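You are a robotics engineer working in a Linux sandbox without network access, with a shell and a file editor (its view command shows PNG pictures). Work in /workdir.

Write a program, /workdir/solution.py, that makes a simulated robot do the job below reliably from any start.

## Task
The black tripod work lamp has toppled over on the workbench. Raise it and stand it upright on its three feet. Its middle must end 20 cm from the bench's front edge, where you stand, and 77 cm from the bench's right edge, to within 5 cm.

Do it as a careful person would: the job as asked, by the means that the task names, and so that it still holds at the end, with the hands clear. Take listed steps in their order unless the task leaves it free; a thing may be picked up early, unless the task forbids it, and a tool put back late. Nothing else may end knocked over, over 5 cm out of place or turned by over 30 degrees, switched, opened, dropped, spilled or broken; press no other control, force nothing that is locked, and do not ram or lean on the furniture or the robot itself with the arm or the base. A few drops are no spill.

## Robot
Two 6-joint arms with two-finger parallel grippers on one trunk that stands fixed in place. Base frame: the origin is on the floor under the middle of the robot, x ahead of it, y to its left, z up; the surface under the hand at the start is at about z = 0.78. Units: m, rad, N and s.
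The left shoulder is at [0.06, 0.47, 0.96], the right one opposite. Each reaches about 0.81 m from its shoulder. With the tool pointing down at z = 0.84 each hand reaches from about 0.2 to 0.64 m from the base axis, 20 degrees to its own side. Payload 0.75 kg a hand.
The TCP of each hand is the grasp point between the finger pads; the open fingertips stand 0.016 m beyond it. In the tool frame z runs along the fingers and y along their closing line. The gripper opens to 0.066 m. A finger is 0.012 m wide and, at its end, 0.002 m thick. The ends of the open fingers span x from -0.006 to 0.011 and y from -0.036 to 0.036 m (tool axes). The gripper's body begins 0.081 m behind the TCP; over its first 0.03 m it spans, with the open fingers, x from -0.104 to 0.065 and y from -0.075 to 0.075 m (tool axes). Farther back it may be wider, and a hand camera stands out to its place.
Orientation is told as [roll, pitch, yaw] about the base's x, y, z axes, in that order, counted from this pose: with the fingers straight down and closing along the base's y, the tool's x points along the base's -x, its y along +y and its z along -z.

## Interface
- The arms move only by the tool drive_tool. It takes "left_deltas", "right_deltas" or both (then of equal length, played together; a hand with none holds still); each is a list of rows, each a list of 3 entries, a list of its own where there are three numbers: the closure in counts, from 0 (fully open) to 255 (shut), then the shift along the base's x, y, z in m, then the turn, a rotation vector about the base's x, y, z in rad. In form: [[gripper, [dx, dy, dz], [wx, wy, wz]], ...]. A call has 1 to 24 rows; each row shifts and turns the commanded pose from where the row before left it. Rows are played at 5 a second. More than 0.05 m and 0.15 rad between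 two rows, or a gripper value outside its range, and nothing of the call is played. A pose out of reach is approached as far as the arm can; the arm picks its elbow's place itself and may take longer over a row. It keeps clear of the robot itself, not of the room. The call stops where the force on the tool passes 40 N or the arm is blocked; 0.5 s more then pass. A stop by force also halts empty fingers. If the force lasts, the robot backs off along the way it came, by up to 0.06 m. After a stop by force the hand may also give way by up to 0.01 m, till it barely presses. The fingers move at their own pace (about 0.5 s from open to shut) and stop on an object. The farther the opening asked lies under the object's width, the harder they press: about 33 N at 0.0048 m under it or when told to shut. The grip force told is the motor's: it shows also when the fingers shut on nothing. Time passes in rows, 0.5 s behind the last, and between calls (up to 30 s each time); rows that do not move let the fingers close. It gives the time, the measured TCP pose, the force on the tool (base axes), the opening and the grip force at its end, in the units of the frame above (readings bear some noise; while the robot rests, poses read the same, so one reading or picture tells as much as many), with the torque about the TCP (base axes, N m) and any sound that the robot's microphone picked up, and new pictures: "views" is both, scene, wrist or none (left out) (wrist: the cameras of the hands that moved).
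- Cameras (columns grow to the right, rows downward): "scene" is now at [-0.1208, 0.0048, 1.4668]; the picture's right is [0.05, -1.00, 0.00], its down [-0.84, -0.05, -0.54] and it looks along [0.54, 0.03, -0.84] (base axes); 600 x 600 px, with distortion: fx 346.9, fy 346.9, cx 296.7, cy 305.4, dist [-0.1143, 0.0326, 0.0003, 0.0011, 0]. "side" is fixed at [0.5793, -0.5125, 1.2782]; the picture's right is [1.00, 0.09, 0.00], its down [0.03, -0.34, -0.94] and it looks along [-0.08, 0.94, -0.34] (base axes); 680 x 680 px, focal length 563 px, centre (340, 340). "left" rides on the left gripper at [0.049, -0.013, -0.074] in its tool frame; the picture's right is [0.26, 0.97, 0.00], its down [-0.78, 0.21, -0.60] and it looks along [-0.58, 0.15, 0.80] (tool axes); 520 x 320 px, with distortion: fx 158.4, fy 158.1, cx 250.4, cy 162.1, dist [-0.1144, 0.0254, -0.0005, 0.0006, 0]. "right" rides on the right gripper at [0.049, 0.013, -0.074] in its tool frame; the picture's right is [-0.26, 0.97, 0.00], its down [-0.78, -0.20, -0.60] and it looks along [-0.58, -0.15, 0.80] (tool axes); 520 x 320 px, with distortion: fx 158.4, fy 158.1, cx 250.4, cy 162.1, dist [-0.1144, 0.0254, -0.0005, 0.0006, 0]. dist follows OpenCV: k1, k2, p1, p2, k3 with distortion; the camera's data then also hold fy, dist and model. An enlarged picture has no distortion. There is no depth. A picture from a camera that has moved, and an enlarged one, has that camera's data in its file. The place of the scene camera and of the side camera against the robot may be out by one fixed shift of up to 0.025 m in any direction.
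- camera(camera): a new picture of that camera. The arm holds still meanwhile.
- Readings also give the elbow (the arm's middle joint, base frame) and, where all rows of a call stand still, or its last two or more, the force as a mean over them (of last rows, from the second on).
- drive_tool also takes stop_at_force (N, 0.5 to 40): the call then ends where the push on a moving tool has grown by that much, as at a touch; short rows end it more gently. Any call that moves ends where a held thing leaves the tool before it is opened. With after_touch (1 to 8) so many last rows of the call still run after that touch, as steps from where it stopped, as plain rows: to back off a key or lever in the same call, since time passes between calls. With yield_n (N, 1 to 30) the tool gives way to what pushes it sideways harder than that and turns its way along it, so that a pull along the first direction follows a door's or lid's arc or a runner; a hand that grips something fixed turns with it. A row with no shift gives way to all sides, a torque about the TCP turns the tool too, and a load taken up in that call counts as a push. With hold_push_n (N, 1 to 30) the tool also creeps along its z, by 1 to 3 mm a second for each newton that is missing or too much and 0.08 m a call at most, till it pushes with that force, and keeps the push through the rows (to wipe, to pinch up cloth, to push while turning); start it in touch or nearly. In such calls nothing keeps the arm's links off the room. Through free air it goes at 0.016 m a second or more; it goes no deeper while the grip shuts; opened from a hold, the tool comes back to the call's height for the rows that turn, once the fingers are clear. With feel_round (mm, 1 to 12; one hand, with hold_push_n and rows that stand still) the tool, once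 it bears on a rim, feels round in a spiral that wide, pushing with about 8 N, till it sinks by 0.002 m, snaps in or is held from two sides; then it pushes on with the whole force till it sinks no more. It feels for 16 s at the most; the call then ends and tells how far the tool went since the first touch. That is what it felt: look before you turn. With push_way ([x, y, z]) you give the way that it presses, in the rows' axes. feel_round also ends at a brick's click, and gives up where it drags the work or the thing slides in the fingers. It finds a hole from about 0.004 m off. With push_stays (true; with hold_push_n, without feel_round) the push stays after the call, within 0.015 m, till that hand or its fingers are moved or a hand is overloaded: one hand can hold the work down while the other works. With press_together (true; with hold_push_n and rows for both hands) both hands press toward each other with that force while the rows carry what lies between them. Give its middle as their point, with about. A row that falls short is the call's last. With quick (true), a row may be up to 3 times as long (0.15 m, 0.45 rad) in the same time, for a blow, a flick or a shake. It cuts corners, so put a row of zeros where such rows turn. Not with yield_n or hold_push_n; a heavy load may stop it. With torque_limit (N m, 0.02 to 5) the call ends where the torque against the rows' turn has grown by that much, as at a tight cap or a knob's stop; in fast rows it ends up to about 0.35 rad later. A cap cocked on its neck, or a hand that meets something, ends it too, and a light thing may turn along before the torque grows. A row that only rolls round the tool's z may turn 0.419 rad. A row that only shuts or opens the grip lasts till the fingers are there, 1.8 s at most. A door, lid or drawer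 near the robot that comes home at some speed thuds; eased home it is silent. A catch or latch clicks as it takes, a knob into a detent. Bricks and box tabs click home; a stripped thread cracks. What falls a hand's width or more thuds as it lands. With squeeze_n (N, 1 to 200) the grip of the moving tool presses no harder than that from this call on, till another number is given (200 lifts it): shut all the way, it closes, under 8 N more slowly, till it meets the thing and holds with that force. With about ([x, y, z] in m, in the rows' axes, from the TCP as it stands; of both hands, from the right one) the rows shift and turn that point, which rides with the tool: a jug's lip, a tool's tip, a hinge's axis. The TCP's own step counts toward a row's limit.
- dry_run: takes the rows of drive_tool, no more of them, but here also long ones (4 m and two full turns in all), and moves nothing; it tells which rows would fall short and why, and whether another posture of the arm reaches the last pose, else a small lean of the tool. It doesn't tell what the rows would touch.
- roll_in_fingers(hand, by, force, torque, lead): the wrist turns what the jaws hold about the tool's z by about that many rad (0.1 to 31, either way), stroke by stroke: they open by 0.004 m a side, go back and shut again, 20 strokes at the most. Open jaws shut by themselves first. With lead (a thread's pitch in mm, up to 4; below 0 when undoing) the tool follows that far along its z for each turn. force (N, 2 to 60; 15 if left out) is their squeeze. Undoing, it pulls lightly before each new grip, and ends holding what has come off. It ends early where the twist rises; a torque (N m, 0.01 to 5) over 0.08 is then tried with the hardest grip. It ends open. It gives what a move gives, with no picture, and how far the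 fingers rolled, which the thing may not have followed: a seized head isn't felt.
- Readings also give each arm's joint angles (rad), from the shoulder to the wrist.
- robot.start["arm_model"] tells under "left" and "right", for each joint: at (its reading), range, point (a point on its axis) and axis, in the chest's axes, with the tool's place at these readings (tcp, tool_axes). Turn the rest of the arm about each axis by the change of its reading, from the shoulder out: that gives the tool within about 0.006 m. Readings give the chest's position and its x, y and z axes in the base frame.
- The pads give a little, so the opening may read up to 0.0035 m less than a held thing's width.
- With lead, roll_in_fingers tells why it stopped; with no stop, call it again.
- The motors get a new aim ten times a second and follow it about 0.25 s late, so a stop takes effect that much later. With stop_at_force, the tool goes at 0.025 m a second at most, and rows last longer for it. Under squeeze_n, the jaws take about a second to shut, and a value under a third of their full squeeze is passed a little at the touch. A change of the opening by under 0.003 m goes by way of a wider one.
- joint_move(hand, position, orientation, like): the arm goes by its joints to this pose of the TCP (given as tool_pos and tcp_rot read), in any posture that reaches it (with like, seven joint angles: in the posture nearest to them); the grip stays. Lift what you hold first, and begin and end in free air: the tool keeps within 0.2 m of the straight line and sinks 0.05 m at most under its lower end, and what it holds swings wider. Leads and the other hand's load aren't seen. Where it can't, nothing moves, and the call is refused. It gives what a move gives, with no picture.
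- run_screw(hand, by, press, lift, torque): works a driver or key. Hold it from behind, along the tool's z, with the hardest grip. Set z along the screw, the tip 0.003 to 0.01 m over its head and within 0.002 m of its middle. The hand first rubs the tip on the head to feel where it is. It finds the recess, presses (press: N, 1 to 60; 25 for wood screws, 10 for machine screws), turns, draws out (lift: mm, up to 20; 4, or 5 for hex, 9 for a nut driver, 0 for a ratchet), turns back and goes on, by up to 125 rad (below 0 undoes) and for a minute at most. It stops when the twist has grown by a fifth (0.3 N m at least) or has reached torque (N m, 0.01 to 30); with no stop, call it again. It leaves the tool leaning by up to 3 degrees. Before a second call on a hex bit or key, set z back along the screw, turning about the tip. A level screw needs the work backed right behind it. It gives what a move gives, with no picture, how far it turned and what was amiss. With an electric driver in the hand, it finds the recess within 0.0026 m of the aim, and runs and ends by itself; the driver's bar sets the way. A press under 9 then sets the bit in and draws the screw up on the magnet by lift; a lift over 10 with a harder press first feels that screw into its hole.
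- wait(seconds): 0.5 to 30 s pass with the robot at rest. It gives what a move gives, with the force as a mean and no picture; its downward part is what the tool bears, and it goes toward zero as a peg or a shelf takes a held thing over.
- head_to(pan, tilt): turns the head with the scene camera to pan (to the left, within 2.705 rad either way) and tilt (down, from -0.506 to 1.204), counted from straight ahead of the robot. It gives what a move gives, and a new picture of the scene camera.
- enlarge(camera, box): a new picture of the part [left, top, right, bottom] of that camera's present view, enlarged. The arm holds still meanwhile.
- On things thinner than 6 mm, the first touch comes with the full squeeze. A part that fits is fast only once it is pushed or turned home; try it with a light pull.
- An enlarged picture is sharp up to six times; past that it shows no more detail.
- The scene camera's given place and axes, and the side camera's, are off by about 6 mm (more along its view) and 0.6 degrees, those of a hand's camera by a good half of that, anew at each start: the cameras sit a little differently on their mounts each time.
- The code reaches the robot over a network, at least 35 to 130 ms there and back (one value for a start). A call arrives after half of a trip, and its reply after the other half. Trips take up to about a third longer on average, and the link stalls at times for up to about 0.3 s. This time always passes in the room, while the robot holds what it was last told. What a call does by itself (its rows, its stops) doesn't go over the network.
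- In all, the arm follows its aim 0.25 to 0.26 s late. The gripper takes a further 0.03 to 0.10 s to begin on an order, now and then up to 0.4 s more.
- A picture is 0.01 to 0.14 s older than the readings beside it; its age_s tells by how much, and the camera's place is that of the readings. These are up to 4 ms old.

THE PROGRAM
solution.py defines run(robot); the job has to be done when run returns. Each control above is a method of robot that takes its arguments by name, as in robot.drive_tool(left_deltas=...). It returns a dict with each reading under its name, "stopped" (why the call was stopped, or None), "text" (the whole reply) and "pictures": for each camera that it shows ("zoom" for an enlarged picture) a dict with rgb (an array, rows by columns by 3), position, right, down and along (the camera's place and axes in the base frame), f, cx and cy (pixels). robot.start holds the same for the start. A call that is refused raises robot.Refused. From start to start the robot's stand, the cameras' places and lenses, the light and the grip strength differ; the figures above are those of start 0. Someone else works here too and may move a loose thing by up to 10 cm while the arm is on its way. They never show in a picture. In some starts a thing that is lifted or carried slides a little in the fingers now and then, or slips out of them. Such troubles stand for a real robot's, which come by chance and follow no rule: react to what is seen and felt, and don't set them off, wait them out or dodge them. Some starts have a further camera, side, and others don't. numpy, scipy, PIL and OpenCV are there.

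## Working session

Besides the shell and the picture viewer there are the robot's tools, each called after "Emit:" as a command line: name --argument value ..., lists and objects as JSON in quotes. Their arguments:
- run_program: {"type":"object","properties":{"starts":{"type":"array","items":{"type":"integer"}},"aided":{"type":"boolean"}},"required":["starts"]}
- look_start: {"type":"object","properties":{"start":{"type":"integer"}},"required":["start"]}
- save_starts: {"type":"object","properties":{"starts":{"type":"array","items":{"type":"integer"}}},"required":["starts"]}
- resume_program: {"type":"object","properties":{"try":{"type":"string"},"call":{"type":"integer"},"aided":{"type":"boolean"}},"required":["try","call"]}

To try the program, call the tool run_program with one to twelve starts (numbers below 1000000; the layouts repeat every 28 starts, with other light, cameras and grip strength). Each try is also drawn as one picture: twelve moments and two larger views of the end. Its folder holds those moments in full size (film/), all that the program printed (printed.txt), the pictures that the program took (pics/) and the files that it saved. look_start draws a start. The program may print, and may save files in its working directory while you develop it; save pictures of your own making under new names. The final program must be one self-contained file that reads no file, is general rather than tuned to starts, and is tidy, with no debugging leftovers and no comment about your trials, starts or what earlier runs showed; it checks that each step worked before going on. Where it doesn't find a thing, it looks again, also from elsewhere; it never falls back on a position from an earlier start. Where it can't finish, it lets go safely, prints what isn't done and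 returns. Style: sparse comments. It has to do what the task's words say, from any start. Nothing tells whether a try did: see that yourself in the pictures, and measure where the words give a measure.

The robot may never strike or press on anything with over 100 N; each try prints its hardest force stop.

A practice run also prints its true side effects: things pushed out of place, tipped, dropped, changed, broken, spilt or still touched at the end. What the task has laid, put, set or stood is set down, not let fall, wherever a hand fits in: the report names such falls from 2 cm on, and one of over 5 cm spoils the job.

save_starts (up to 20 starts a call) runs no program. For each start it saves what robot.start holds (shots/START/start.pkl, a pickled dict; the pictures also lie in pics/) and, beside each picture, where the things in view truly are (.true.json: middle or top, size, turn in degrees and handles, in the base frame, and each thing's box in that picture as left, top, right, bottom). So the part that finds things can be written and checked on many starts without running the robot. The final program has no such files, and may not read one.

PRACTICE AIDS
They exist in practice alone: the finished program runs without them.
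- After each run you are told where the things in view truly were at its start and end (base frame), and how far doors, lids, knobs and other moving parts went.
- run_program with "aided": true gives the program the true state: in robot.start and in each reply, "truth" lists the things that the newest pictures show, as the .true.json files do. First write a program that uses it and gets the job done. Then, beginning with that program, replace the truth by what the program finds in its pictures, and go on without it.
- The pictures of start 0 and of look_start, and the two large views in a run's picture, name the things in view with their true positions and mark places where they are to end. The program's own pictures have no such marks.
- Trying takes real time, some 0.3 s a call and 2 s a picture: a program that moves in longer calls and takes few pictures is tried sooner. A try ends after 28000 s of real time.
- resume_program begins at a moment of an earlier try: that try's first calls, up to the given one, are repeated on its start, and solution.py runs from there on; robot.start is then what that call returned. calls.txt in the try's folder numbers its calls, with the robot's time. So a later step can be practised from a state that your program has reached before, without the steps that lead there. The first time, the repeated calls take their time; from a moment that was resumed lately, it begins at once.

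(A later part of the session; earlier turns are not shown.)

```bash
cd /workdir && cat src/f_job.py
```

```text
# ---------------------------------------------------------------- the job

GOOD_ENOUGH, TOLERANCE, ATTEMPTS = 0.02, 0.05, 8
HEAD_POSES = [(0.0, 0.85), (-0.3, 0.85), (0.3, 0.85), (0.0, 1.1)]


class Job:
    def __init__(self, robot):
        self.robot = robot
        self.arms = [Arm(robot, "left"), Arm(robot, "right")]
        self.shape, self.lamp, self.bench, self.view = SHAPES[0], None, None, None
        self.held, self.way_out = None, None

    # -- looking

    def enlarged(self, T, margin=0.03):
        """A new, enlarged scene picture of the lamp at T."""
        X = apply(T, self.shape.hull)
        uv, size = self.view.project(X), np.array([self.view.width, self.view.height])
        half = min(np.ptp(uv, axis=0).max() / 2 + margin * self.view.scale(X).max(), size.min() / 2)
        centre = np.clip((uv.min(0) + uv.max(0)) / 2, half, size - half)
        box = [int(v) for v in np.r_[centre - half, centre + half]]
        reply = self.robot.enlarge(camera="scene", box=box)
        truth(reply)  # DEV
        return Picture(reply["pictures"]["zoom"])

    def search(self, pic):
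        """The resting lamp in a picture as (shape, pose, score)."""
        z, best = self.bench.z if self.bench else BENCH_Z, (None, None, -np.inf)
        for shape in dict.fromkeys([self.shape, *SHAPES[::5]]):
            T, score = best_fit(pic, shape, resting_guesses(pic, shape, z))
            best = max(best, (shape, T, score), key=lambda b: b[2])
            if best[2] > 4.5:
                break
        return best

    def confirm(self, shape, guess, needed=3.5, doubt=(0.06, 0.008)):
        """Fits the lamp near the guess in an enlarged picture; keeps the result if the picture bears it out."""
        pic = self.enlarged(guess, 0.05)
        T, score = best_fit(pic, shape, [guess, *nearby_guesses(pic, shape, guess, doubt)])
        if score < needed + 1:
            T, score = best_fit(pic, shape, [T, *nearby_guesses(pic, shape, guess, np.multiply(doubt, 2.5))])
        shape = best_shape(pic, shape, T)
        T, score = best_fit(pic, shape, [T])
        note("look", agreement(pic, shape, T).round(1), round(score, 1), "hub", apply(T, HUB).round(3), "d", ((apply(T, HUB) - apply(guess, HUB)) * 1000).round(), np.degrees(rotvec(T[:3, :3] @ guess[:3, :3].T)).round(), "lean", np.degrees(lean(T)).round(1), "nod", np.degrees(shape.nod).round(), "low", round(shape.lowest(T) - (self.bench.z if self.bench else 0), 3))  # DEV
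        if score >= needed:
            self.shape, self.lamp = shape, T
        return score >= needed

    def look(self, head=HEAD_POSES[0]):
        self.view = Picture(self.robot.head_to(pan=head[0], tilt=head[1])["pictures"]["scene"])
        shape, T, score = self.search(self.view)
        return score > 1.5 and self.confirm(shape, T)

    def find_lamp(self):
        """With the arms parked: by the head's camera, else from above by the hands' cameras."""
        if any(self.look(head) for head in HEAD_POSES):
            return
        self.view = Picture(self.robot.head_to(pan=HEAD_POSES[0][0], tilt=HEAD_POSES[0][1])["pictures"]["scene"])
        for arm, inward in product(self.arms, (0.05, 0.25)):
            arm.follow([pose(turn([0, -0.4, 0]) @ DOWN, arm.model.shoulder + [0.25, 0, 0.32])])
            arm.nudge([0, -inward * arm.side, 0], 0.03)
            shape, T, score = self.search(arm.picture())
            arm.nudge([0, inward * arm.side, 0], 0.03)
            arm.follow([arm.park])
            if score > 2.5 and self.confirm(shape, T, doubt=(0.08, 0.02)):
                return
        raise Trouble("the lamp is nowhere to be seen")

    def find_bench(self):
        """Measures the bench once, and the things on it each time."""
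        mask = top_mask(self.view, self.shape, self.lamp)
        if self.bench is None:
            z, pic, top, front, right = self.shape.lowest(self.lamp), self.view, mask, None, None
            for pan, tilt in HEAD_POSES[1:] + HEAD_POSES[:1]:
                front = front or find_edge(pic, top, z, radial(0), np.arange(0.05, 0.6, 0.002), np.arange(-0.5, 0.7, 0.01))
                right = right or find_edge(pic, top, z, radial(np.pi / 2), np.arange(-1.0, -0.2, 0.002), np.arange(-1.1, -0.25, 0.01))
                if front and right:
                    break
                pic = Picture(self.robot.head_to(pan=pan, tilt=tilt)["pictures"]["scene"])
                top = top_mask(pic, self.shape, self.lamp)
            else:
                raise Trouble("the bench's edges are not to be seen")
            self.bench = Bench(z, front, right)
            note("bench", z, front, right, self.bench.goal)  # DEV
            for arm in self.arms:
                arm.calibrate((z - BENCH_Z) * UP)
            self.bench.survey(self.view, mask)
            self.view = pic
        else:
            self.bench.survey(self.view, mask)

    def miss(self):
        """How far the lamp stands from its place; infinite unless it is on its three feet."""
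        feet = apply(self.lamp, FEET)[:, 2] - self.bench.z
        if lean(self.lamp) > 0.06 or np.abs(feet).max() > 0.015:
            return np.inf
        return np.linalg.norm(apply(self.lamp, MIDDLE)[:2] - self.bench.goal)

    # -- moving

    def travel(self, arm, target):
        arm.follow(free_way(arm, target, self.bench, carried(self.shape.balls, self.lamp)), 0.04, 0.14)

    def check_unmoved(self):
        before = self.lamp
        found = self.confirm(self.shape, before, 2.5)
        distance, angle = difference(self.lamp, before, HUB)
        if not found or distance > 0.02 or angle > 0.15:
            raise Trouble("the lamp is no longer where it was")

    def take_hold(self, arm, G):
        """Closes in on the hub under the hand camera's guidance, and grips it."""
        self.travel(arm, backed(self.lamp @ G, HOVER))
        self.check_unmoved()
        lamp, doubt, self.way_out = self.lamp, (0.08, 0.02), backed(arm.tool, 0)
        for distance in (0.09, 0.045, 0.015, 0, 0, 0, None):
            pic = arm.picture()
            T, score = best_fit(pic, self.shape, [lamp, *nearby_guesses(pic, self.shape, lamp, doubt)], doubt=doubt)
            note(" wrist", agreement(pic, self.shape, T).round(1), round(score, 1), "off", ((np.linalg.inv(arm.tool) @ T @ G)[:3, 3] * 1000).round(), np.degrees(rotvec((np.linalg.inv(arm.tool) @ T @ G)[:3, :3])).round())  # DEV
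            if score > (2.0 if distance == 0.09 else 1.1):
                lamp = T
            elif distance in (0.09, 0.045):
                raise Trouble("the hand's camera does not show the lamp where it was")
            else:
                self.check_unmoved()
            doubt = (0.02, 0.005)
            if difference(arm.tool, lamp @ G)[0] < (0.008 if distance is None else 0.004):
                break
            if distance is None:
                raise Trouble("the hand did not get to the hub")
            arm.follow([backed(lamp @ G, distance)], 0.012, 0.05)
        arm.set_grip(255)
        if abs(arm.read("grip_width") - 0.04) > 0.006:
            raise Trouble("the fingers did not close on the hub")
        self.check_unmoved()
        arm.calibrate(apply(self.lamp, G[:3, 3]) - arm.tool[:3, 3])
        note(" shift", arm.shift.round(4))  # DEV
        self.held = np.linalg.inv(arm.tool) @ self.lamp
        self.skew = np.linalg.inv(arm.tool) @ self.lamp @ G

    def observe(self, arm):
        """Follows the held lamp with the head's camera; it may slide or swing in the fingers."""
        if not arm.holding:
            raise Trouble("the lamp slipped out of the fingers")
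        self.lamp = arm.tool @ self.held
        seen = self.confirm(self.shape, self.lamp, 2.2)
        self.held = np.linalg.inv(arm.tool) @ self.lamp
        return seen

    def carry(self, arm, poses):
        tools = np.asarray(poses) @ np.linalg.inv(self.held)
        if arm.model.margin(arm.model.inverse([arm.tool, *tools])) < -0.1:
            raise Trouble("the arm cannot follow the way with this grip")
        arm.follow(tools, 0.015, 0.07)
        return self.observe(arm)

    def height(self):
        return self.shape.lowest(self.lamp) - self.bench.z

    def lower(self, arm):
        """Down in small steps till the bench bears the lamp."""
        arm.nudge(-max(self.height() - 0.008, 0.004) * UP, 0.006)
        step, stalled = 0.007, 0
        for _ in range(20):
            before = arm.tool[2, 3]
            arm.nudge(-step * UP, step / 2)
            stalled = stalled + 1 if before - arm.tool[2, 3] < 0.4 * step else 0
            push = arm.read("force")[2]
            if push > 24 or (stalled >= 2 and push > 10):
                arm.relax()
                return
        raise Trouble("the lamp did not touch down")

    def stand_up(self, arm, path):
        for _ in range(3):
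            self.carry(arm, [shifted(self.lamp, (CARRY_HEIGHT + 0.005 - self.height()) * UP)])
            if self.height() > 0.02:
                break
        for stage in np.split(path[1:], 4):
            self.carry(arm, stage)
        above = shifted(path[-1], -0.01 * UP)
        for _ in range(3):
            for _ in range(4):
                self.carry(arm, [above])
                if lean(self.lamp) < 0.035 and np.linalg.norm(apply(self.lamp, HUB)[:2] - apply(above, HUB)[:2]) < 0.007:
                    break
            self.lower(arm)
            if self.observe(arm) and lean(self.lamp) < 0.07 and self.height() < 0.008:
                return
        raise Trouble("the lamp does not come to stand level")

    def put_back(self, arm, path):
        """After a mishap: sets the lamp on its feet if it is all but upright, else lays it where it lay."""
        self.lamp = arm.tool @ self.held
        if lean(self.lamp) > 0.2:
            stage = np.argmin([difference(self.lamp, T)[1] for T in path])
            with suppress(Trouble):
                self.carry(arm, path[stage::-1])
        with suppress(Trouble):
            if arm.holding:
                self.lower(arm)

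    def withdraw(self, arm):
        if self.held is not None:
            self.way_out = shifted(arm.tool, 0.01 * UP - RETREAT * (arm.tool @ self.skew)[:3, 2])
        with suppress(Trouble):
            if arm.grip:
                arm.relax()
        with suppress(Trouble):
            if arm.grip:
                arm.set_grip(0)
            if self.way_out is not None:
                arm.follow([self.way_out], 0.012)
        self.held = self.way_out = None
        for _ in range(3):
            if not self.confirm(self.shape, self.lamp):
                self.look()
            with suppress(Trouble):
                return self.travel(arm, arm.park)
        raise Trouble(f"the {arm.hand} arm cannot get clear")

    def work(self):
        for arm in self.arms:
            arm.follow([arm.park], 0.04)
        failures = Counter()
        for attempt in range(ATTEMPTS + 1):
            self.find_lamp()
            self.find_bench()
            note("miss", self.miss())  # DEV
            if self.miss() < GOOD_ENOUGH or attempt == ATTEMPTS:
                break
            plan = best_plan(self.arms, self.shape, self.lamp, self.bench, self.bench.goal, self.view.position, failures)
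            if plan is None:
                break
            note("plan", plan.name, (self.lamp @ plan.grasp)[:3, 2].round(2), plan.grasp[2, 0], (plan.path[-1] @ plan.grasp)[:3, 2].round(2), apply(plan.path[-1], FEET)[:, :2].round(2).tolist())  # DEV
            try:
                self.take_hold(plan.arm, plan.grasp)
                self.stand_up(plan.arm, plan.path)
            except Trouble as trouble:
                print(f"Trying again: {trouble}.")
                note("TROUBLE", trouble)  # DEV
                failures[plan.name] += 1
                if self.held is not None and plan.arm.holding:
                    self.put_back(plan.arm, plan.path)
            self.withdraw(plan.arm)
        if self.miss() > TOLERANCE:
            raise Trouble("the lamp does not stand at its place")


def run(robot):
    job = Job(robot)
    try:
        job.work()
        print(f"Done: the lamp stands {100 * job.miss():.1f} cm from its place.")
    except Trouble as trouble:
        print(f"Not done: {trouble}.")
```

```bash
cd /workdir && cat src/a_geom.py src/b_vision.py src/c_bench.py
```

```text
"""Raise the toppled tripod work lamp and stand it at its place on the bench."""
from collections import Counter, namedtuple
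from contextlib import suppress
from itertools import product

import cv2
import numpy as np
from scipy.ndimage import binary_propagation, distance_transform_edt, map_coordinates
from scipy.spatial import ConvexHull
from scipy.spatial.distance import cdist
from scipy.spatial.transform import Rotation

FROM_FRONT, FROM_RIGHT = 0.20, 0.77
BENCH_Z, RIM, TALLEST, STAND_ABOVE_BENCH = 0.78, 0.014, 0.25, 0.06
UP = np.array([0.0, 0.0, 1.0])
DOWN = np.diag([-1.0, 1.0, -1.0])


class Trouble(Exception):
    """A step did not work."""


# ---------------------------------------------------------------- geometry

def unit(v):
    return np.asarray(v, float) / np.linalg.norm(v)


def turn(rotvec):
    return Rotation.from_rotvec(rotvec).as_matrix()


def rotvec(R):
    return Rotation.from_matrix(R).as_rotvec()


def pose(R=np.eye(3), p=(0, 0, 0)):
    T = np.eye(4)
    T[:3, :3], T[:3, 3] = R, p
    return T


def apply(T, X):
    return np.asarray(X) @ T[:3, :3].T + T[:3, 3]


def turned_about(T, w, point):
    R = turn(w)
    return pose(R, point - R @ point) @ T


def shifted(T, d):
    return pose(p=d) @ T


def difference(A, B, point=(0, 0, 0)):
    """Distance and angle between two poses of one body, measured at a point of it."""
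    return (np.linalg.norm(apply(A, point) - apply(B, point)),
            np.linalg.norm(rotvec(A[:3, :3] @ B[:3, :3].T)))


def lean(T):
    return np.arccos(np.clip(T[2, 2], -1, 1))


def levelling(v):
    """Shortest turn that makes v point up."""
    axis = np.cross(v, UP)
    return axis / max(np.linalg.norm(axis), 1e-9) * np.arccos(np.clip(v[2], -1, 1))


def gap(a, b):
    """Least distance between two sets of balls (x, y, z, radius)."""
    a, b = a.reshape(-1, 4), b.reshape(-1, 4)
    return (cdist(a[:, :3], b[:, :3]) - a[:, 3:] - b[:, 3]).min()


def carried(balls, poses):
    """The balls at each of the poses."""
    poses = np.asarray(poses).reshape(-1, 4, 4)
    centres = balls[:, :3] @ poses[:, :3, :3].transpose(0, 2, 1) + poses[:, None, :3, 3]
    return np.dstack([centres, np.broadcast_to(balls[:, 3], centres.shape[:2])])


def radial(angle):
    return np.array([np.cos(angle), np.sin(angle), 0.0])


# ---------------------------------------------------------------- the lamp
# Lamp frame: origin between the soles, z up the column, x along the head's hinge.

def rod(a, b, ra, rb):
    w = unit(b - a)
    u = unit(np.cross(w, [0.0, 1.0, 0.0]))
    t = np.linspace(0, 2 * np.pi, 16, endpoint=False)
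    ring = np.outer(np.cos(t), u) + np.outer(np.sin(t), np.cross(w, u))
    return np.r_[a + ra * ring, b + rb * ring]


def block(z, half, r):
    signs = np.array([[i, j, k] for i in (-1, 1) for j in (-1, 1) for k in (-1, 1)])
    corner = np.array(half) - r + r * np.r_[np.eye(3), np.ones((1, 3)) / np.sqrt(3)]
    return np.concatenate([z * UP + s * corner for s in signs])


LEGS = [radial(np.radians(a)) for a in (48, 168, 288)]
FEET = np.array([0.1715 * e for e in LEGS])
COLLARS = [(0.0967 * e + 0.094 * UP, 0.0837 * e + 0.1083 * UP) for e in LEGS]
RODS = ([(f + 0.012 * UP, a, 0.0062) for f, (a, _) in zip(FEET, COLLARS)]
        + [(b, 0.012 * e + 0.186 * UP, 0.0078) for e, (_, b) in zip(LEGS, COLLARS)]
        + [(0.2193 * UP, 0.296 * UP, 0.0088), (0.15 * UP, 0.1848 * UP, 0.0088)])
HUB, HINGE = 0.202 * UP, 0.3177 * UP
# Halfway between the column and the centre of a box round the three feet.
MIDDLE = 0.017 * radial(np.radians(140))
BLACK_PARTS = 9


class Shape:
    """The lamp with its head tipped by `nod`: convex parts (the black ones first), and balls that fill it."""

    def __init__(self, nod=0.0):
        self.nod = nod
        head = turned_about(pose(), [nod, 0, 0], HINGE)
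        self.parts = ([rod(f, f + 0.0137 * UP, 0.0149, 0.0104) for f in FEET]
                      + [rod(a, b, 0.0104, 0.0104) for a, b in COLLARS]
                      + [rod(0.1848 * UP, 0.2193 * UP, 0.0219, 0.0219),
                         block(0.3105, (0.0105, 0.0138, 0.0147), 0.003),
                         apply(head, block(0.3653, (0.0498, 0.0158, 0.0343), 0.005))]
                      + [rod(a, b, r, r) for a, b, r in RODS])
        points = np.concatenate(self.parts)
        self.hull = points[ConvexHull(points).vertices]
        self.balls = np.array(
            [[*p, r] for a, b, r in RODS for p in np.linspace(a, b, 7)]
            + [[*(f + 0.007 * UP), 0.015] for f in FEET] + [[*(a + b) / 2, 0.012] for a, b in COLLARS]
            + [[*HUB, 0.023], [*HINGE, 0.018]]
            + [[*apply(head, [x, 0, z]), 0.021] for x in (-0.034, 0, 0.034) for z in (0.348, 0.383)])

    def lowest(self, T):
        return apply(T, self.hull)[:, 2].min()

    def resting_poses(self):
        """Upright, and lying on each pair of feet and the head; the hub over the origin."""
        turns, feet = [np.eye(3)], np.concatenate(self.parts[:3])
        for e in LEGS:
            for angle in np.radians(np.arange(85, 120, 0.25)):
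                R = turn(levelling(np.cos(angle) * UP + np.sin(angle) * e))
                if (self.parts[BLACK_PARTS - 1] @ R[2]).min() <= (feet @ R[2]).min():
                    break
            turns.append(R)
        return [pose(R, [*-(R @ HUB)[:2], -self.lowest(pose(R))]) for R in turns]


SHAPES = [Shape(nod) for nod in np.radians(np.arange(0, 51, 5))]


# ---------------------------------------------------------------- seeing the lamp

class Picture:
    def __init__(self, data, shift=0.0):
        self.rgb = np.asarray(data["rgb"])
        self.height, self.width = self.rgb.shape[:2]
        self.position = np.array(data["position"], float) + shift
        self.axes = np.array([data["right"], data["down"], data["along"]], float)
        self.f = np.array([data["f"], data.get("fy", data["f"])], float)
        self.centre = np.array([data["cx"], data["cy"]]) - 0.5
        self.dist = np.array(data.get("dist", np.zeros(5)), float)
        grey = cv2.GaussianBlur(self.rgb.mean(2).astype(np.float32), (0, 0), 0.6)
        self.grey = grey / max(np.percentile(grey, 85), 1.0)
        self.dark = np.clip((0.55 - self.grey) / 0.2, 0, 1)

    def depth(self, X):
        return (X - self.position) @ self.axes[2]

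    def project(self, X):
        d = (X - self.position) @ self.axes.T
        q = d[..., :2] / np.maximum(d[..., 2:], 0.01)
        r2 = np.minimum((q * q).sum(-1, keepdims=True), 6.0)
        k1, k2, p1, p2 = self.dist[:4]
        q = q * (1 + k1 * r2 + k2 * r2 ** 2 + 2 * (q @ [p2, p1])[..., None]) + r2 * [p2, p1]
        return self.centre + self.f * q

    def inside(self, uv, margin=0):
        return ((uv >= margin) & (uv <= [self.width - 1 - margin, self.height - 1 - margin])).all(-1)

    def sample(self, uv, image=None):
        image = self.grey if image is None else image
        return map_coordinates(image, [uv[..., 1], uv[..., 0]], order=1, mode="nearest")

    def scale(self, X):
        """Pixels per metre at X."""
        return self.f[0] / np.maximum(self.depth(X), 0.03)


def outline(pic, shape, T):
    """Points on the black parts' free outline: lamp point, pixel, outward normal, part."""
    cover = np.zeros((pic.height, pic.width), np.uint8)
    found = [(np.zeros((0, 3)), np.zeros((0, 2)), np.zeros((0, 2)), np.zeros(0, int))]
    for part, V in enumerate(shape.parts):
        X = apply(T, V)
        if pic.depth(X).min() < 0.02:
            continue
        uv = pic.project(X)
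        a = cv2.convexHull(uv.astype(np.float32), returnPoints=False)[:, 0]
        cv2.fillConvexPoly(cover, np.round(uv[a] * 16).astype(np.int32), 1 + (part >= BLACK_PARTS), shift=4)
        if part < BLACK_PARTS:
            b = np.roll(a, -1)
            side = uv[b] - uv[a]
            length = np.linalg.norm(side, axis=1) + 1e-9
            ends = np.cumsum(length)
            count = 60 if part == BLACK_PARTS - 1 else 36
            s = (np.arange(count) + 0.5) * ends[-1] / count
            i = np.searchsorted(ends, s)
            w = (1 - (ends[i] - s) / length[i])[:, None]
            point = V[a[i]] * (1 - w) + V[b[i]] * w
            normal = side[i, ::-1] * [1, -1] / length[i, None]
            found.append((point, pic.project(apply(T, point)), normal, np.full(count, part)))
    point, uv, normal, part = (np.concatenate(x) for x in zip(*found))
    free = pic.inside(uv, 4)
    outside, inside = (cover[tuple(np.round(uv[free] + s * normal[free]).astype(int).T[::-1])] for s in (2.5, -2))
    free[free] = (outside == 0) & (inside < 2)
    return point[free], uv[free], normal[free], part[free]


def edge_offsets(pic, uv, normal, reach):
    """Pixels along each normal to the nearest step from black to bright; nan where there is none."""
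    top = np.ceil(min(reach.max(), 40))
    s = np.arange(-top - 2, top + 2.1, 0.5)
    grey = pic.sample(uv[:, None] + s[:, None] * normal[:, None])
    inner, outer, slope, s = grey[:, :-8], grey[:, 8:], grey[:, 5:-3] - grey[:, 3:-5], s[4:-4]
    step = (inner < 0.42) & (outer > 0.4) & (outer > 1.6 * inner) & (np.abs(s) <= reach[:, None])
    merit = step * slope * np.exp(-(s / reach[:, None]) ** 2)
    row, j = np.arange(len(uv)), merit.argmax(1)
    middle = (inner[row, j] + outer[row, j]) / 2
    fine = np.clip((middle - grey[row, j + 4]) / np.maximum(slope[row, j], 1e-3), -1, 1)
    return np.where(merit[row, j] > 0.02, s[j] + fine, np.nan)


def refine(pic, shape, T, doubt=(0.05, 0.012)):
    """Fit the lamp's pose to the picture's edges, starting within about `doubt` (rad, m) of it."""
    start, prior = T, np.diag(np.repeat(doubt, 3) ** -2.0)
    for reach in (0.012, 0.009, 0.006, 0.004, 0.003, 0.002, 0.002):
        point, uv, normal, _ = outline(pic, shape, T)
        if len(uv) < 12:
            break
        scale = pic.scale(apply(T, point))
        offset = edge_offsets(pic, uv, normal, np.maximum(reach * scale, 1.5))
        ok = np.isfinite(offset)
        if ok.sum() < 12:
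            break
        point, normal, edge = point[ok], normal[ok], uv[ok] + offset[ok, None] * normal[ok]
        spread = np.maximum(0.3 * reach * scale[ok], 0.5)
        for _ in range(3):
            X, hub = apply(T, point), apply(T, HUB)
            uv = pic.project(X)
            miss = ((edge - uv) * normal).sum(1) / spread
            slope = np.stack([((pic.project(X + 1e-4 * e) - uv) * normal).sum(1) for e in np.eye(3)], 1) / 1e-4
            J = np.c_[np.cross(X - hub, slope), slope] / spread[:, None]
            weight = 0.2 / (1 + miss ** 2)
            drift = np.r_[rotvec(T[:3, :3] @ start[:3, :3].T), hub - apply(start, HUB)]
            step = np.linalg.solve(J.T * weight @ J + prior, J.T @ (weight * miss) - prior @ drift)
            T = shifted(turned_about(T, step[:3], hub), step[3:])
    return T


def agreement(pic, shape, T):
    """Per black part: the share of its outline that the picture confirms, less what it refutes."""
    point, uv, normal, part = outline(pic, shape, T)
    if len(uv) == 0:
        return np.zeros(BLACK_PARTS)
    scale = pic.scale(apply(T, point))
    slack = np.maximum(0.0012 * scale, 0.9)
    confirmed = np.abs(edge_offsets(pic, uv, normal, 2 * slack)) < slack
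    refuted = pic.sample(uv - np.outer([0.003, 0.006, 0.009], scale)[..., None] * normal).min(0) > 0.55
    votes = np.bincount(part, confirmed * 1.0 - refuted, BLACK_PARTS)
    return votes / np.maximum(np.bincount(part, minlength=BLACK_PARTS), 14)


def blob_maps(pic):
    """For a radius in pixels: how much each pixel looks like a black part with a bright surround."""
    maps = {}

    def blobs(radius):
        r = max(int(round(radius)), 2)
        if r not in maps:
            core = cv2.GaussianBlur(pic.dark, (0, 0), 0.4 * r)
            maps[r] = core * (1.15 - cv2.blur(pic.dark, (5 * r, 5 * r))) - 0.5 * (1 - core)
        return maps[r]
    return blobs


def resting_guesses(pic, shape, bench_z, count=8):
    """The likeliest places of a lamp at rest, by a search over the bench."""
    cell, pad = 0.005, 60
    xs, ys = np.arange(0.1, 1.0, cell), np.arange(-0.55, 0.9, cell)
    grid = np.stack(np.meshgrid(xs, ys, indexing="ij"), -1)
    blobs = blob_maps(pic)
    centres = np.array([V.mean(0) for V in shape.parts[:BLACK_PARTS]])
    radii = [0.012] * 3 + [0.01] * 3 + [0.02, 0.013, 0.025]
    guesses = []
    for rest in shape.resting_poses():
        spots, layers = apply(rest, centres), []
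        for spot, radius in zip(spots, radii):
            X = np.dstack([grid, np.full(grid.shape[:2], bench_z + spot[2])])
            uv = pic.project(X)
            layer = pic.sample(uv, blobs(radius * pic.scale(X.mean((0, 1))))) * pic.inside(uv)
            layers.append(np.pad(cv2.dilate(layer.astype(np.float32), np.ones((3, 3))), pad))
        for yaw in np.radians(np.arange(0, 360, 3)):
            R = turn(yaw * UP)
            steps = pad + np.round(spots @ R[:2].T / cell).astype(int)
            total = sum(layer[i:i + len(xs), j:j + len(ys)] for layer, (i, j) in zip(layers, steps))
            i, j = np.unravel_index(total.argmax(), total.shape)
            guesses.append((total[i, j], pose(R, [xs[i], ys[j], bench_z]) @ rest))
    best = []
    for _, T in sorted(guesses, key=lambda g: -g[0]):
        if all(d > 0.02 or a > 0.12 for d, a in (difference(T, B, HUB) for B in best)):
            best.append(T)
            if len(best) == count:
                break
    return best


def nearby_guesses(pic, shape, T, doubt, count=4):
    """The likeliest poses within about `doubt` (rad, m) of T, by a random search that narrows in."""
    point, _, normal, part = (x[::2] for x in outline(pic, shape, T))
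    hub, spread, random = apply(T, HUB), np.repeat(doubt, 3), np.random.default_rng(0)
    arms, scale = apply(T, point) - hub, pic.scale(apply(T, point))[:, None]
    weight = 1 / np.maximum(np.bincount(part)[part], 7)

    def merit(moves, width):
        uv = pic.project(arms @ turn(moves[:, :3]).transpose(0, 2, 1) + hub + moves[:, None, 3:])
        step = width * scale * normal
        contrast = (pic.sample(uv - step, pic.dark) - pic.sample(uv + step, pic.dark)) * pic.inside(uv)
        return contrast @ weight - 0.04 * ((moves / spread) ** 2).sum(1)

    moves = random.normal(size=(3000, 6)) * spread
    moves = moves[np.argsort(-merit(moves, 0.01))[:24]]
    for jitter, width in ((0.4, 0.01), (0.3, 0.008), (0.2, 0.006), (0.15, 0.005), (0.1, 0.004), (0.06, 0.003)):
        trials = moves[:, None] + random.normal(size=(len(moves), 50, 6)) * spread * jitter
        trials[:, 0] = moves
        merits = merit(trials.reshape(-1, 6), width).reshape(len(moves), -1)
        moves = trials[np.arange(len(moves)), merits.argmax(1)]
    return [shifted(turned_about(T, m[:3], hub), m[3:]) for m in moves[np.argsort(-merits.max(1))[:count]]]


def best_fit(pic, shape, guesses, enough=np.inf, **options):
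    """The best of the refined guesses, and how many parts' worth of outline agree with it."""
    best, top = None, -np.inf
    for guess in guesses:
        T = refine(pic, shape, guess, **options)
        score = agreement(pic, shape, T).sum()
        if score > top:
            best, top = T, score
        if top >= enough:
            break
    return best, top


def best_shape(pic, shape, T):
    """The head's tip that the picture shows; the present one unless another is clearly better."""
    return max(SHAPES, key=lambda s: agreement(pic, s, T)[-1] + 0.1 * (s is shape))


# ---------------------------------------------------------------- seeing the bench

def plane_grid(xs, ys, z):
    return np.stack(np.meshgrid(xs, ys, z, indexing="ij"), -1)


def top_mask(pic, shape, lamp):
    """Pixels with the colour of the bench top under the resting lamp, and those of the lamp and its shadow."""
    log = np.log(cv2.GaussianBlur(pic.rgb.astype(np.float32), (0, 0), 1.0) + 4)
    colour = np.dstack([log[..., 1], log[..., 0] - log[..., 1], log[..., 2] - log[..., 1]])
    x, y, z = *apply(lamp, HUB)[:2], shape.lowest(lamp)
    span = np.arange(-0.12, 0.121, 0.01)
    uv = pic.project(plane_grid(x + span, y + span, z).reshape(-1, 3))
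    u, v = uv[pic.inside(uv)].round().astype(int).T
    bright, red, blue = np.moveaxis(colour - np.median(colour[v, u], axis=0), 2, 0)
    mask = ((bright > -0.8) & (red > -0.13) & (red < 0.17) & (np.abs(blue) < 0.11)).astype(np.uint8)
    own = np.zeros_like(mask)
    for V in shape.parts:
        for X in (apply(lamp, V), apply(lamp, V) * [1, 1, 0] + z * UP):
            cv2.fillConvexPoly(own, cv2.convexHull(pic.project(X).round().astype(np.int32)), 1)
    return cv2.medianBlur(mask | cv2.dilate(own, np.ones((7, 7))), 3).astype(np.float32)


def find_edge(pic, mask, z, inward, depths, along):
    """The straight border of the top on the side opposite to `inward`, as (normal, offset), or None."""
    across = np.cross(UP, inward)
    X = depths[None, :, None] * inward + along[:, None, None] * across + z * UP
    uv = pic.project(X)
    seen = pic.inside(uv, 2)
    top = (pic.sample(uv, mask) > 0.5) & seen
    solid = cv2.erode(top.astype(np.uint8), np.ones((1, 21)), anchor=(0, 0), borderValue=0)
    first, rows = solid.argmax(1), np.arange(len(along))
    ok = (first > 5) & seen[rows, np.maximum(first - 5, 0)]
    s, d = along[ok], depths[first[ok]]
    if len(s) == 0:
        return None
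    members = np.zeros(len(s), bool)
    for slope in np.arange(-0.3, 0.3, 0.005):
        near = np.abs((d - slope * s)[:, None] - (d - slope * s)) < 0.004
        members = max(members, near[near.sum(1).argmax()], key=np.sum)
    if members.sum() * abs(along[1] - along[0]) < 0.2:
        return None
    slope, offset = np.polyfit(s[members], d[members], 1)
    return unit(inward - slope * across)[:2], offset / np.hypot(1, slope) - RIM


class Bench:
    """Height, edges, the lamp's place and the room that other things may take up."""
    CELL = 0.01

    def __init__(self, z, front, right):
        self.z, self.front = z, front
        self.goal = np.linalg.solve([front[0], right[0]], [front[1] + FROM_FRONT, right[1] + FROM_RIGHT])
        self.corner = np.array([0.1, -0.6, z])
        self.distance = None

    def from_front(self, X):
        return X[..., :2] @ self.front[0] - self.front[1]

    def survey(self, pic, mask):
        """A thing may be wherever the top is hidden behind a point and is covered near its foot."""
        X = self.corner + self.CELL * plane_grid(np.arange(100), np.arange(155), np.arange(40))
        uv = pic.project(X)
        hidden = (pic.sample(uv, mask) < 0.5) & pic.inside(uv)
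        covered = hidden[..., 0] & (self.from_front(X[:, :, 0]) > 2.5 * RIM)
        near = cv2.dilate(covered.astype(np.uint8), np.ones((5, 5))) > 0
        possible = hidden & near[..., None] & (X[..., 2] < self.z + TALLEST)
        possible[..., 0] = covered
        taken = binary_propagation(possible & (X[..., 2] == self.z), mask=possible)
        self.distance = distance_transform_edt(~taken) * self.CELL

    def clearance(self, balls):
        cells = np.moveaxis((balls[..., :3] - self.corner) / self.CELL, -1, 0)
        return map_coordinates(self.distance, cells, order=1, mode="nearest") - balls[..., 3]

    def headroom(self, balls):
        """Height above the bench, or above the robot's own stand in front of it."""
        floor = self.z + STAND_ABOVE_BENCH * (self.from_front(balls) < balls[..., 3] - 0.02)
        return balls[..., 2] - balls[..., 3] - floor
```

```bash
cd /workdir && cat src/d_arm.py src/e_plan.py; cat dev.py; ls runs; ls runs/011_start1 runs/011_start1/pics | head -60
```

```text
# ---------------------------------------------------------------- the arms

# The open hand as balls in the tool frame: fingers, rail, camera, bracket and wrist.
HAND = np.array([[0, s * y, z, r] for s in (-1, 1)
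                 for y, z, r in ((0.037, 0.011, 0.005), (0.045, -0.02, 0.012), (0.054, -0.055, 0.02))]
                + [[x, y, -0.097, 0.016] for x in (-0.02, 0.015) for y in (-0.06, -0.03, 0, 0.03, 0.06)]
                + [[0.053, y, -0.083, 0.014] for y in (-0.013, 0.013)]
                + [[-0.075, 0, -0.106, 0.025], [-0.115, 0, -0.113, 0.032]]
                + [[0, 0, z, 0.042] for z in (-0.13, -0.165, -0.2)])


class Kinematics:
    """Waist, shoulder, elbow and a spherical wrist; angles as in the readings, less the fixed one."""
    MOVING = [0, 1, 3, 4, 5, 6]

    def __init__(self, model, chest):
        point = np.array(model["point"]) + chest
        self.shoulder = point[1]
        self.upper = np.linalg.norm(point[3] - point[1])
        self.fore = np.linalg.norm(point[5] - point[3])
        self.hand = np.linalg.norm(np.array(model["tcp"]) + chest - point[5])
        self.sign = np.sign(model["axis"][0][2])
        heading = radial(self.sign * model["at"][0])
        self.bend = np.arctan2((point[3] - point[1]) @ heading, (point[3] - point[1])[2]) - model["at"][1]
        self.low, self.high = np.array(model["range"])[self.MOVING].T

    def forward(self, q):
        """For rows of joint angles: the tool's poses, and the hand and forearm as balls."""
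        upper = Rotation.from_euler("ZY", np.c_[self.sign * q[:, 0], q[:, 1] + self.bend]).as_matrix()
        fore = Rotation.from_euler("ZY", np.c_[self.sign * q[:, 0], q[:, 1] + q[:, 2]]).as_matrix()
        elbow = self.shoulder + self.upper * upper[:, :, 2]
        tools = np.tile(np.eye(4), (len(q), 1, 1))
        tools[:, :3, :3] = fore @ Rotation.from_euler("ZYZ", q[:, 3:] * [self.sign, 1, self.sign]).as_matrix()
        tools[:, :3, 3] = elbow + self.fore * fore[:, :, 2] + self.hand * tools[:, :3, 2]
        links = elbow[:, None] + np.linspace(0, self.fore, 7)[:, None] * fore[:, None, :, 2]
        return tools, np.hstack([carried(HAND, tools), np.dstack([links, np.full(links.shape[:2], 0.045)])])

    def inverse(self, tools):
        """Joint angles along a path of poses, elbow up and wrist bent forward; None if out of reach."""
        tools = np.asarray(tools)
        w = tools[:, :3, 3] - self.hand * tools[:, :3, 2] - self.shoulder
        d = np.linalg.norm(w, axis=1)
        if d.max() > self.upper + self.fore - 0.008 or np.hypot(w[:, 0], w[:, 1]).min() < 0.08:
            return None
        heading, slope = np.arctan2(w[:, 1], w[:, 0]), np.arccos(w[:, 2] / d)
        upper = slope - np.arccos((self.upper ** 2 + d * d - self.fore ** 2) / (2 * self.upper * d))
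        fore = slope + np.arccos((self.fore ** 2 + d * d - self.upper ** 2) / (2 * self.fore * d))
        M = Rotation.from_euler("ZY", np.c_[heading, fore]).as_matrix().transpose(0, 2, 1) @ tools[:, :3, :3]
        q = np.c_[self.sign * heading, upper - self.bend, fore - upper + self.bend,
                  self.sign * np.arctan2(M[:, 1, 2], M[:, 0, 2]), np.arccos(np.clip(M[:, 2, 2], -1, 1)),
                  self.sign * np.arctan2(M[:, 2, 1], -M[:, 2, 0])]
        return np.unwrap(q, axis=0)

    def margin(self, q):
        """Radians left to the nearest joint limit or to a straight wrist."""
        return -np.inf if q is None else min((q - self.low).min(), (self.high - q).min(), q[..., 4].min() - 0.2)


class Arm:
    """One arm, with all places given as the scene camera sees them."""

    def __init__(self, robot, hand):
        self.robot, self.hand, self.grip, self.reading = robot, hand, 0, robot.start
        self.model = Kinematics(robot.start["arm_model"][hand], np.array(robot.start["chest position"]))
        self.side = np.sign(self.model.shoulder[1])
        self.shift = np.zeros(3)
        self.command = self.tool

    def calibrate(self, change):
        self.shift = self.shift + change
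        self.model.shoulder = self.model.shoulder + change
        self.command = shifted(self.command, change)

    def read(self, name):
        return np.array(self.reading[f"{self.hand}_{name}"])

    @property
    def tool(self):
        R = Rotation.from_euler("xyz", self.read("tcp_rot")).as_matrix() @ DOWN
        return pose(R, self.read("tool_pos") + self.shift)

    @property
    def joints(self):
        return self.read("joint angles")[Kinematics.MOVING]

    @property
    def holding(self):
        return self.grip > 0 and self.read("grip_width") > 0.008

    @property
    def park(self):
        return pose(DOWN, self.model.shoulder + [0.27, 0.03 * self.side, 0.2])

    def picture(self):
        return Picture(self.robot.camera(camera=self.hand)["pictures"][self.hand], self.shift)

    def play(self, steps):
        for i in range(0, len(steps), 24):
            rows = [[self.grip, d.tolist(), w.tolist()] for d, w in steps[i:i + 24]]
            try:
                self.reading = self.robot.drive_tool(**{f"{self.hand}_deltas": rows})
            except self.robot.Refused as refusal:
                raise Trouble(f"a move was refused ({refusal})") from None
            for d, w in steps[i:i + 24]:
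                self.command = pose(turn(w) @ self.command[:3, :3], self.command[:3, 3] + d)
            self.log()  # DEV
            if self.reading["stopped"] or "is now the measured" in self.reading["text"]:
                note(self.reading["text"][:400])  # DEV
                self.command = self.tool
                raise Trouble(f"the {self.hand} arm was stopped or fell short")

    def follow(self, tools, step=0.03, angle=0.12, start=None):
        """Steps count from the measured pose, which makes up for the joints' sag and friction."""
        steps, last = [], self.tool if start is None else start
        for T in tools:
            d, w = T[:3, 3] - last[:3, 3], rotvec(T[:3, :3] @ last[:3, :3].T)
            n = max(int(np.ceil(max(np.linalg.norm(d) / step, np.linalg.norm(w) / angle))), 1)
            steps += [(d / n, w / n)] * n
            last = T
        self.aim = last  # DEV
        self.play(steps)
        distance, off = difference(self.tool, last)
        if distance > 0.08 or off > 0.3:
            note(self.reading["text"][:400])  # DEV
            raise Trouble(f"the {self.hand} arm did not arrive")

    def nudge(self, d, step=0.01):
        self.follow([shifted(self.tool, d)], step)

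    def relax(self):
        """Commands the pose that the arm is in, so that it does not spring when the fingers open."""
        self.follow([self.tool], 0.01, 0.04, start=self.command)

    def set_grip(self, grip):
        self.grip = grip
        self.aim = self.tool  # DEV
        self.play([(np.zeros(3), np.zeros(3))] * 4)

    def log(self):  # DEV
        T = self.tool  # DEV
        note("  t", self.reading["time"], self.hand[0], T[:3, 3].round(3), "err", ((T - self.aim)[:3, 3] * 1000).round(), np.degrees(rotvec(T[:3, :3] @ self.aim[:3, :3].T)).round(), "lead", ((self.command - T)[:3, 3] * 1000).round(), np.degrees(rotvec(self.command[:3, :3] @ T[:3, :3].T)).round(), "F", self.read("force").round(), "w", self.read("grip_width"), "q", self.joints.round(1), self.reading["stopped"] or "")  # DEV




def truth(reading):  # DEV
    for t in reading.get("truth", []):  # DEV
        if t["name"] == "tripod work lamp":  # DEV
            note("   truth", {k: v for k, v in t.items() if k not in ("name", "box", "boxes", "size")})  # DEV
def note(*a):  # DEV
    with open("log.txt", "a") as f:  # DEV
        print(*a, file=f)  # DEV


# ---------------------------------------------------------------- planning

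CARRY_HEIGHT, HOVER, RETREAT, STAGES = 0.035, 0.15, 0.11, 16
# How early (1) or late (-1) on the way up the lamp is turned, tilted and shifted.
TIMINGS = [(0, 0, 0), (0, -1, 1), (1, -1, 1), (-1, 1, 0)]
Plan = namedtuple("Plan", "arm name grasp path")


def backed(tool, distance):
    return tool @ pose(p=[0, 0, -distance])


def shortfall(value, wanted):
    return max(1 - value / wanted, 0.0) ** 2


def between(a, b):
    return np.linspace(a, b, int(np.abs(b - a).max() / 0.08) + 2)[1:]


def raising_path(shape, lamp, bench, place, yaw, timing):
    """Lamp poses from where it rests to upright at `place`, its lowest point just above the bench."""
    tilt, path = levelling(lamp[:3, 2]), []
    start = apply(lamp, HUB)[:2]
    end = place - (turn(yaw * UP) @ turn(tilt) @ lamp[:3, :3] @ MIDDLE)[:2]
    for s in np.linspace(0, 1, STAGES + 1):
        turned, tilted, moved = s + np.array(timing) * s * (1 - s)
        R = turn(turned * yaw * UP) @ turn(tilted * tilt) @ lamp[:3, :3]
        T = pose(R, [*(start + moved * (end - start) - (R @ HUB)[:2]), 0])
        path.append(shifted(T, (bench.z + CARRY_HEIGHT - shape.lowest(T)) * UP))


def path_cost(shape, path, bench):
    """How near the lamp comes to other things, and its feet to the edge; None if too near."""
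    landing = shifted(path[-1], -CARRY_HEIGHT * UP)
    edge = bench.from_front(apply(landing, FEET)).min() - 0.015
    balls = carried(shape.balls, [*path, landing])
    room = bench.clearance(balls).min(1)
    if edge < 0.015 or room[-1] < 0.005 or room[2:].min() < min(0.0, room[0]) or bench.headroom(balls[2:-1]).min() < 0.01:
        return None
    return shortfall(edge, 0.07) + shortfall(max(room[2:].min(), 0), 0.06) + shortfall(room[-1], 0.06)


def grasps(shape):
    """Tool poses across the hub in the lamp's frame, with the room that each leaves to the lamp."""
    for angle, x in product(np.radians(np.arange(3, 360, 7.5)), (-UP, UP)):
        z = -radial(angle)
        G = pose(np.c_[x, np.cross(z, x), z], HUB + 0.002 * UP + 0.003 * z)
        room = gap(carried(HAND[6:], [backed(G, d) for d in (0, 0.03, 0.06, 0.09)]), shape.balls)
        if room > 0.01:
            yield G, room


def hidden(spots, eye, balls):
    """How many of the spots the balls hide from the eye."""
    sights = np.linspace(spots, eye, 40).transpose(1, 0, 2)
    return sum((cdist(sight, balls[:, :3]) < balls[:, 3] + 0.01).any() for sight in sights)


def arm_cost(arm, shape, lamp, G, path, bench, eye):
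    """How hard it is for the arm to take the lamp along the path and get away; None if it cannot."""
    model, landing = arm.model, shifted(path[-1], -CARRY_HEIGHT * UP)
    q = model.inverse([*(backed(lamp @ G, d) for d in (HOVER, HOVER / 2, 0)), *(path @ G),
                       landing @ G, backed(landing @ G, RETREAT)])
    margin = model.margin(q)
    if margin < 0.05:
        return None
    balls = model.forward(q)[1]
    above, beside = bench.headroom(balls).min(), bench.clearance(balls).min()
    forearm = min(gap(a[len(HAND):], b) for a, b in zip(balls[3:], carried(shape.balls, path)))
    if min(above, beside, forearm) < 0.01:
        return None
    way_out = gap(model.forward(between(q[-1], model.inverse([arm.park])[0]))[1], carried(shape.balls, landing))
    return (2 * shortfall(margin, 0.5) + shortfall(above, 0.04) + shortfall(beside, 0.05) + shortfall(forearm, 0.04)
            + 0.5 * shortfall(max(way_out, 0), 0.07) + 0.4 * np.abs(np.diff(q, axis=0)).max()
            + 0.08 * hidden(apply(landing, FEET), eye, balls[-2]) ** 2)


def best_plan(arms, shape, lamp, bench, place, eye, failures):
    """The arm, grasp and way up with the most room in the joints and on the bench, or None."""
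    paths = []
    for timing, yaw in product(TIMINGS, np.radians(np.arange(-180, 180, 10))):
        path = raising_path(shape, lamp, bench, place, yaw, timing)
        cost = path_cost(shape, path, bench)
        if cost is not None:
            paths.append((cost + 0.05 * abs(yaw) + 0.02 * any(timing), path))
    paths.sort(key=lambda p: p[0])
    best, least = None, np.inf
    for arm, (number, (G, room)) in product(arms, enumerate(grasps(shape))):
        if arm.model.margin(arm.model.inverse([backed(lamp @ G, d) for d in (HOVER, HOVER / 2, 0)])) < 0.05:
            continue
        name = arm.hand, number
        for cost, path in paths:
            cost += shortfall(room, 0.03) + 0.5 * failures[name]
            if cost > least:
                break
            extra = arm_cost(arm, shape, lamp, G, path, bench, eye)
            if extra is not None and cost + extra < least:
                best, least = Plan(arm, name, G, path), cost + extra
    return best


def free_way(arm, target, bench, lamp_balls):
    """Tool poses to `target`, straight in joint space or by way of postures that give more room."""
    model, there = arm.model, arm.model.inverse([target])
    if there is None:
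        raise Trouble("a pose is out of reach")

    def rate(vias):
        corners = [arm.joints, *vias, there[0]]
        tools, balls = model.forward(np.concatenate([between(a, b) for a, b in zip(corners, corners[1:])]))
        room = np.minimum(bench.headroom(balls), bench.clearance(balls)).min(1)
        room = np.minimum(room, [gap(b, lamp_balls) for b in balls])
        return 0.01 * len(tools) + sum(shortfall(r, 0.1) for r in room) + 30 * shortfall(room.min(), 0.06), room.min(), tools

    vias, random = np.linspace(arm.joints, there[0], 4)[1:3], np.random.default_rng(0)
    cost, room, tools = rate(vias)
    for spread in np.linspace(0.5, 0.05, 300 if room < 0.08 else 0):
        trial = vias + random.normal(size=vias.shape) * spread * (random.random(vias.shape) < 0.5)
        if model.margin(trial) > 0.1 and (rated := rate(trial))[0] < cost:
            vias, (cost, room, tools) = trial, rated
    note("  way", len(tools), round(room, 3), round(cost, 2))  # DEV
    return tools
import glob,json,pickle,time,os
from PIL import Image
exec(''.join(open(f).read() for f in sorted(glob.glob('/workdir/src/*.py'))))
np.set_printoptions(precision=3,suppress=True,linewidth=200)
def load(path):
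    path=path.replace('.png','').replace('.json','')
    d=json.load(open(path+'.json')); d['rgb']=np.array(Image.open(path+'.png').convert('RGB')); return Picture(d)
def draw(pic,T,k=1,im=None,shape=None):
    shape=shape or SHAPES[0]
    if im is None: im=cv2.resize(pic.rgb,None,fx=k,fy=k,interpolation=cv2.INTER_CUBIC)
    for i,V in enumerate(shape.parts):
        X=apply(T,V)
        if pic.depth(X).min()<0.02: continue
        h=cv2.convexHull(((pic.project(X)+.5)*k-.5).astype(np.float32));cv2.polylines(im,[np.round(h*16).astype(np.int32)],True,(0,255,0) if i<9 else (0,128,255),1,cv2.LINE_AA,4)
    return im
BOXC=0.035*radial(np.radians(140.5))+0.1625*UP
def true_pose(centre):
    z=unit([0.296,0.945,-0.139]);x=np.array([-0.68,0.31,0.663]);x=unit(x-z*(x@z));R=np.c_[x,np.cross(z,x),z]
    return pose(R,np.array(centre)-R@BOXC)
def dots(pic,T,k=2,shape=None):
    shape=shape or SHAPES[0]
    im=cv2.resize(pic.rgb,None,fx=k,fy=k,interpolation=cv2.INTER_CUBIC)
    point, uv, normal, part = outline(pic, shape, T)
    scale = pic.scale(apply(T, point))
    slack = np.maximum(0.0012 * scale, 0.9)
    off=edge_offsets(pic, uv, normal, 2 * slack)
    confirmed = np.abs(off) < slack
    refuted = pic.sample(uv - np.outer([0.003, 0.006, 0.009], scale)[..., None] * normal).min(0) > 0.55
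    for p,c,r,o in zip(uv,confirmed,refuted,off):
        cv2.circle(im,tuple(np.round((p+.5)*k-.5).astype(int)),2,(255,0,0) if r else (0,255,0) if c else (255,255,0) if np.isfinite(o) else (0,128,255),-1)
    return im
003_start0
004_start0
005_start0
006_start0
007_start0
008_start0
009_start0
010_start1
010_start2
010_start3
010_start4
010_start5
010_start6
010_start7
010_start8
011_start1
011_start10
011_start11
011_start3
011_start5
011_start9
runs/011_start1:
calls.txt
film
film.png
log.txt
pics
printed.txt
solution.py

runs/011_start1/pics:
000_left.json
000_left.png
000_right.json
000_right.png
000_scene.json
000_scene.png
000_side.json
000_side.png
003_scene.json
003_scene.png
004_zoom.json
004_zoom.png
007_zoom.json
007_zoom.png
008_left.json
008_left.png
010_left.json
010_left.png
013_left.json
013_left.png
015_left.json
015_left.png
017_left.json
017_left.png
020_zoom.json
020_zoom.png
022_zoom.json
022_zoom.png
024_zoom.json
024_zoom.png
027_zoom.json
027_zoom.png
029_zoom.json
029_zoom.png
032_zoom.json
032_zoom.png
034_zoom.json
034_zoom.png
037_zoom.json
037_zoom.png
047_zoom.json
047_zoom.png
052_zoom.json
052_zoom.png
056_scene.json
056_scene.png
057_zoom.json
057_zoom.png
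061_zoom.json
061_zoom.png
```

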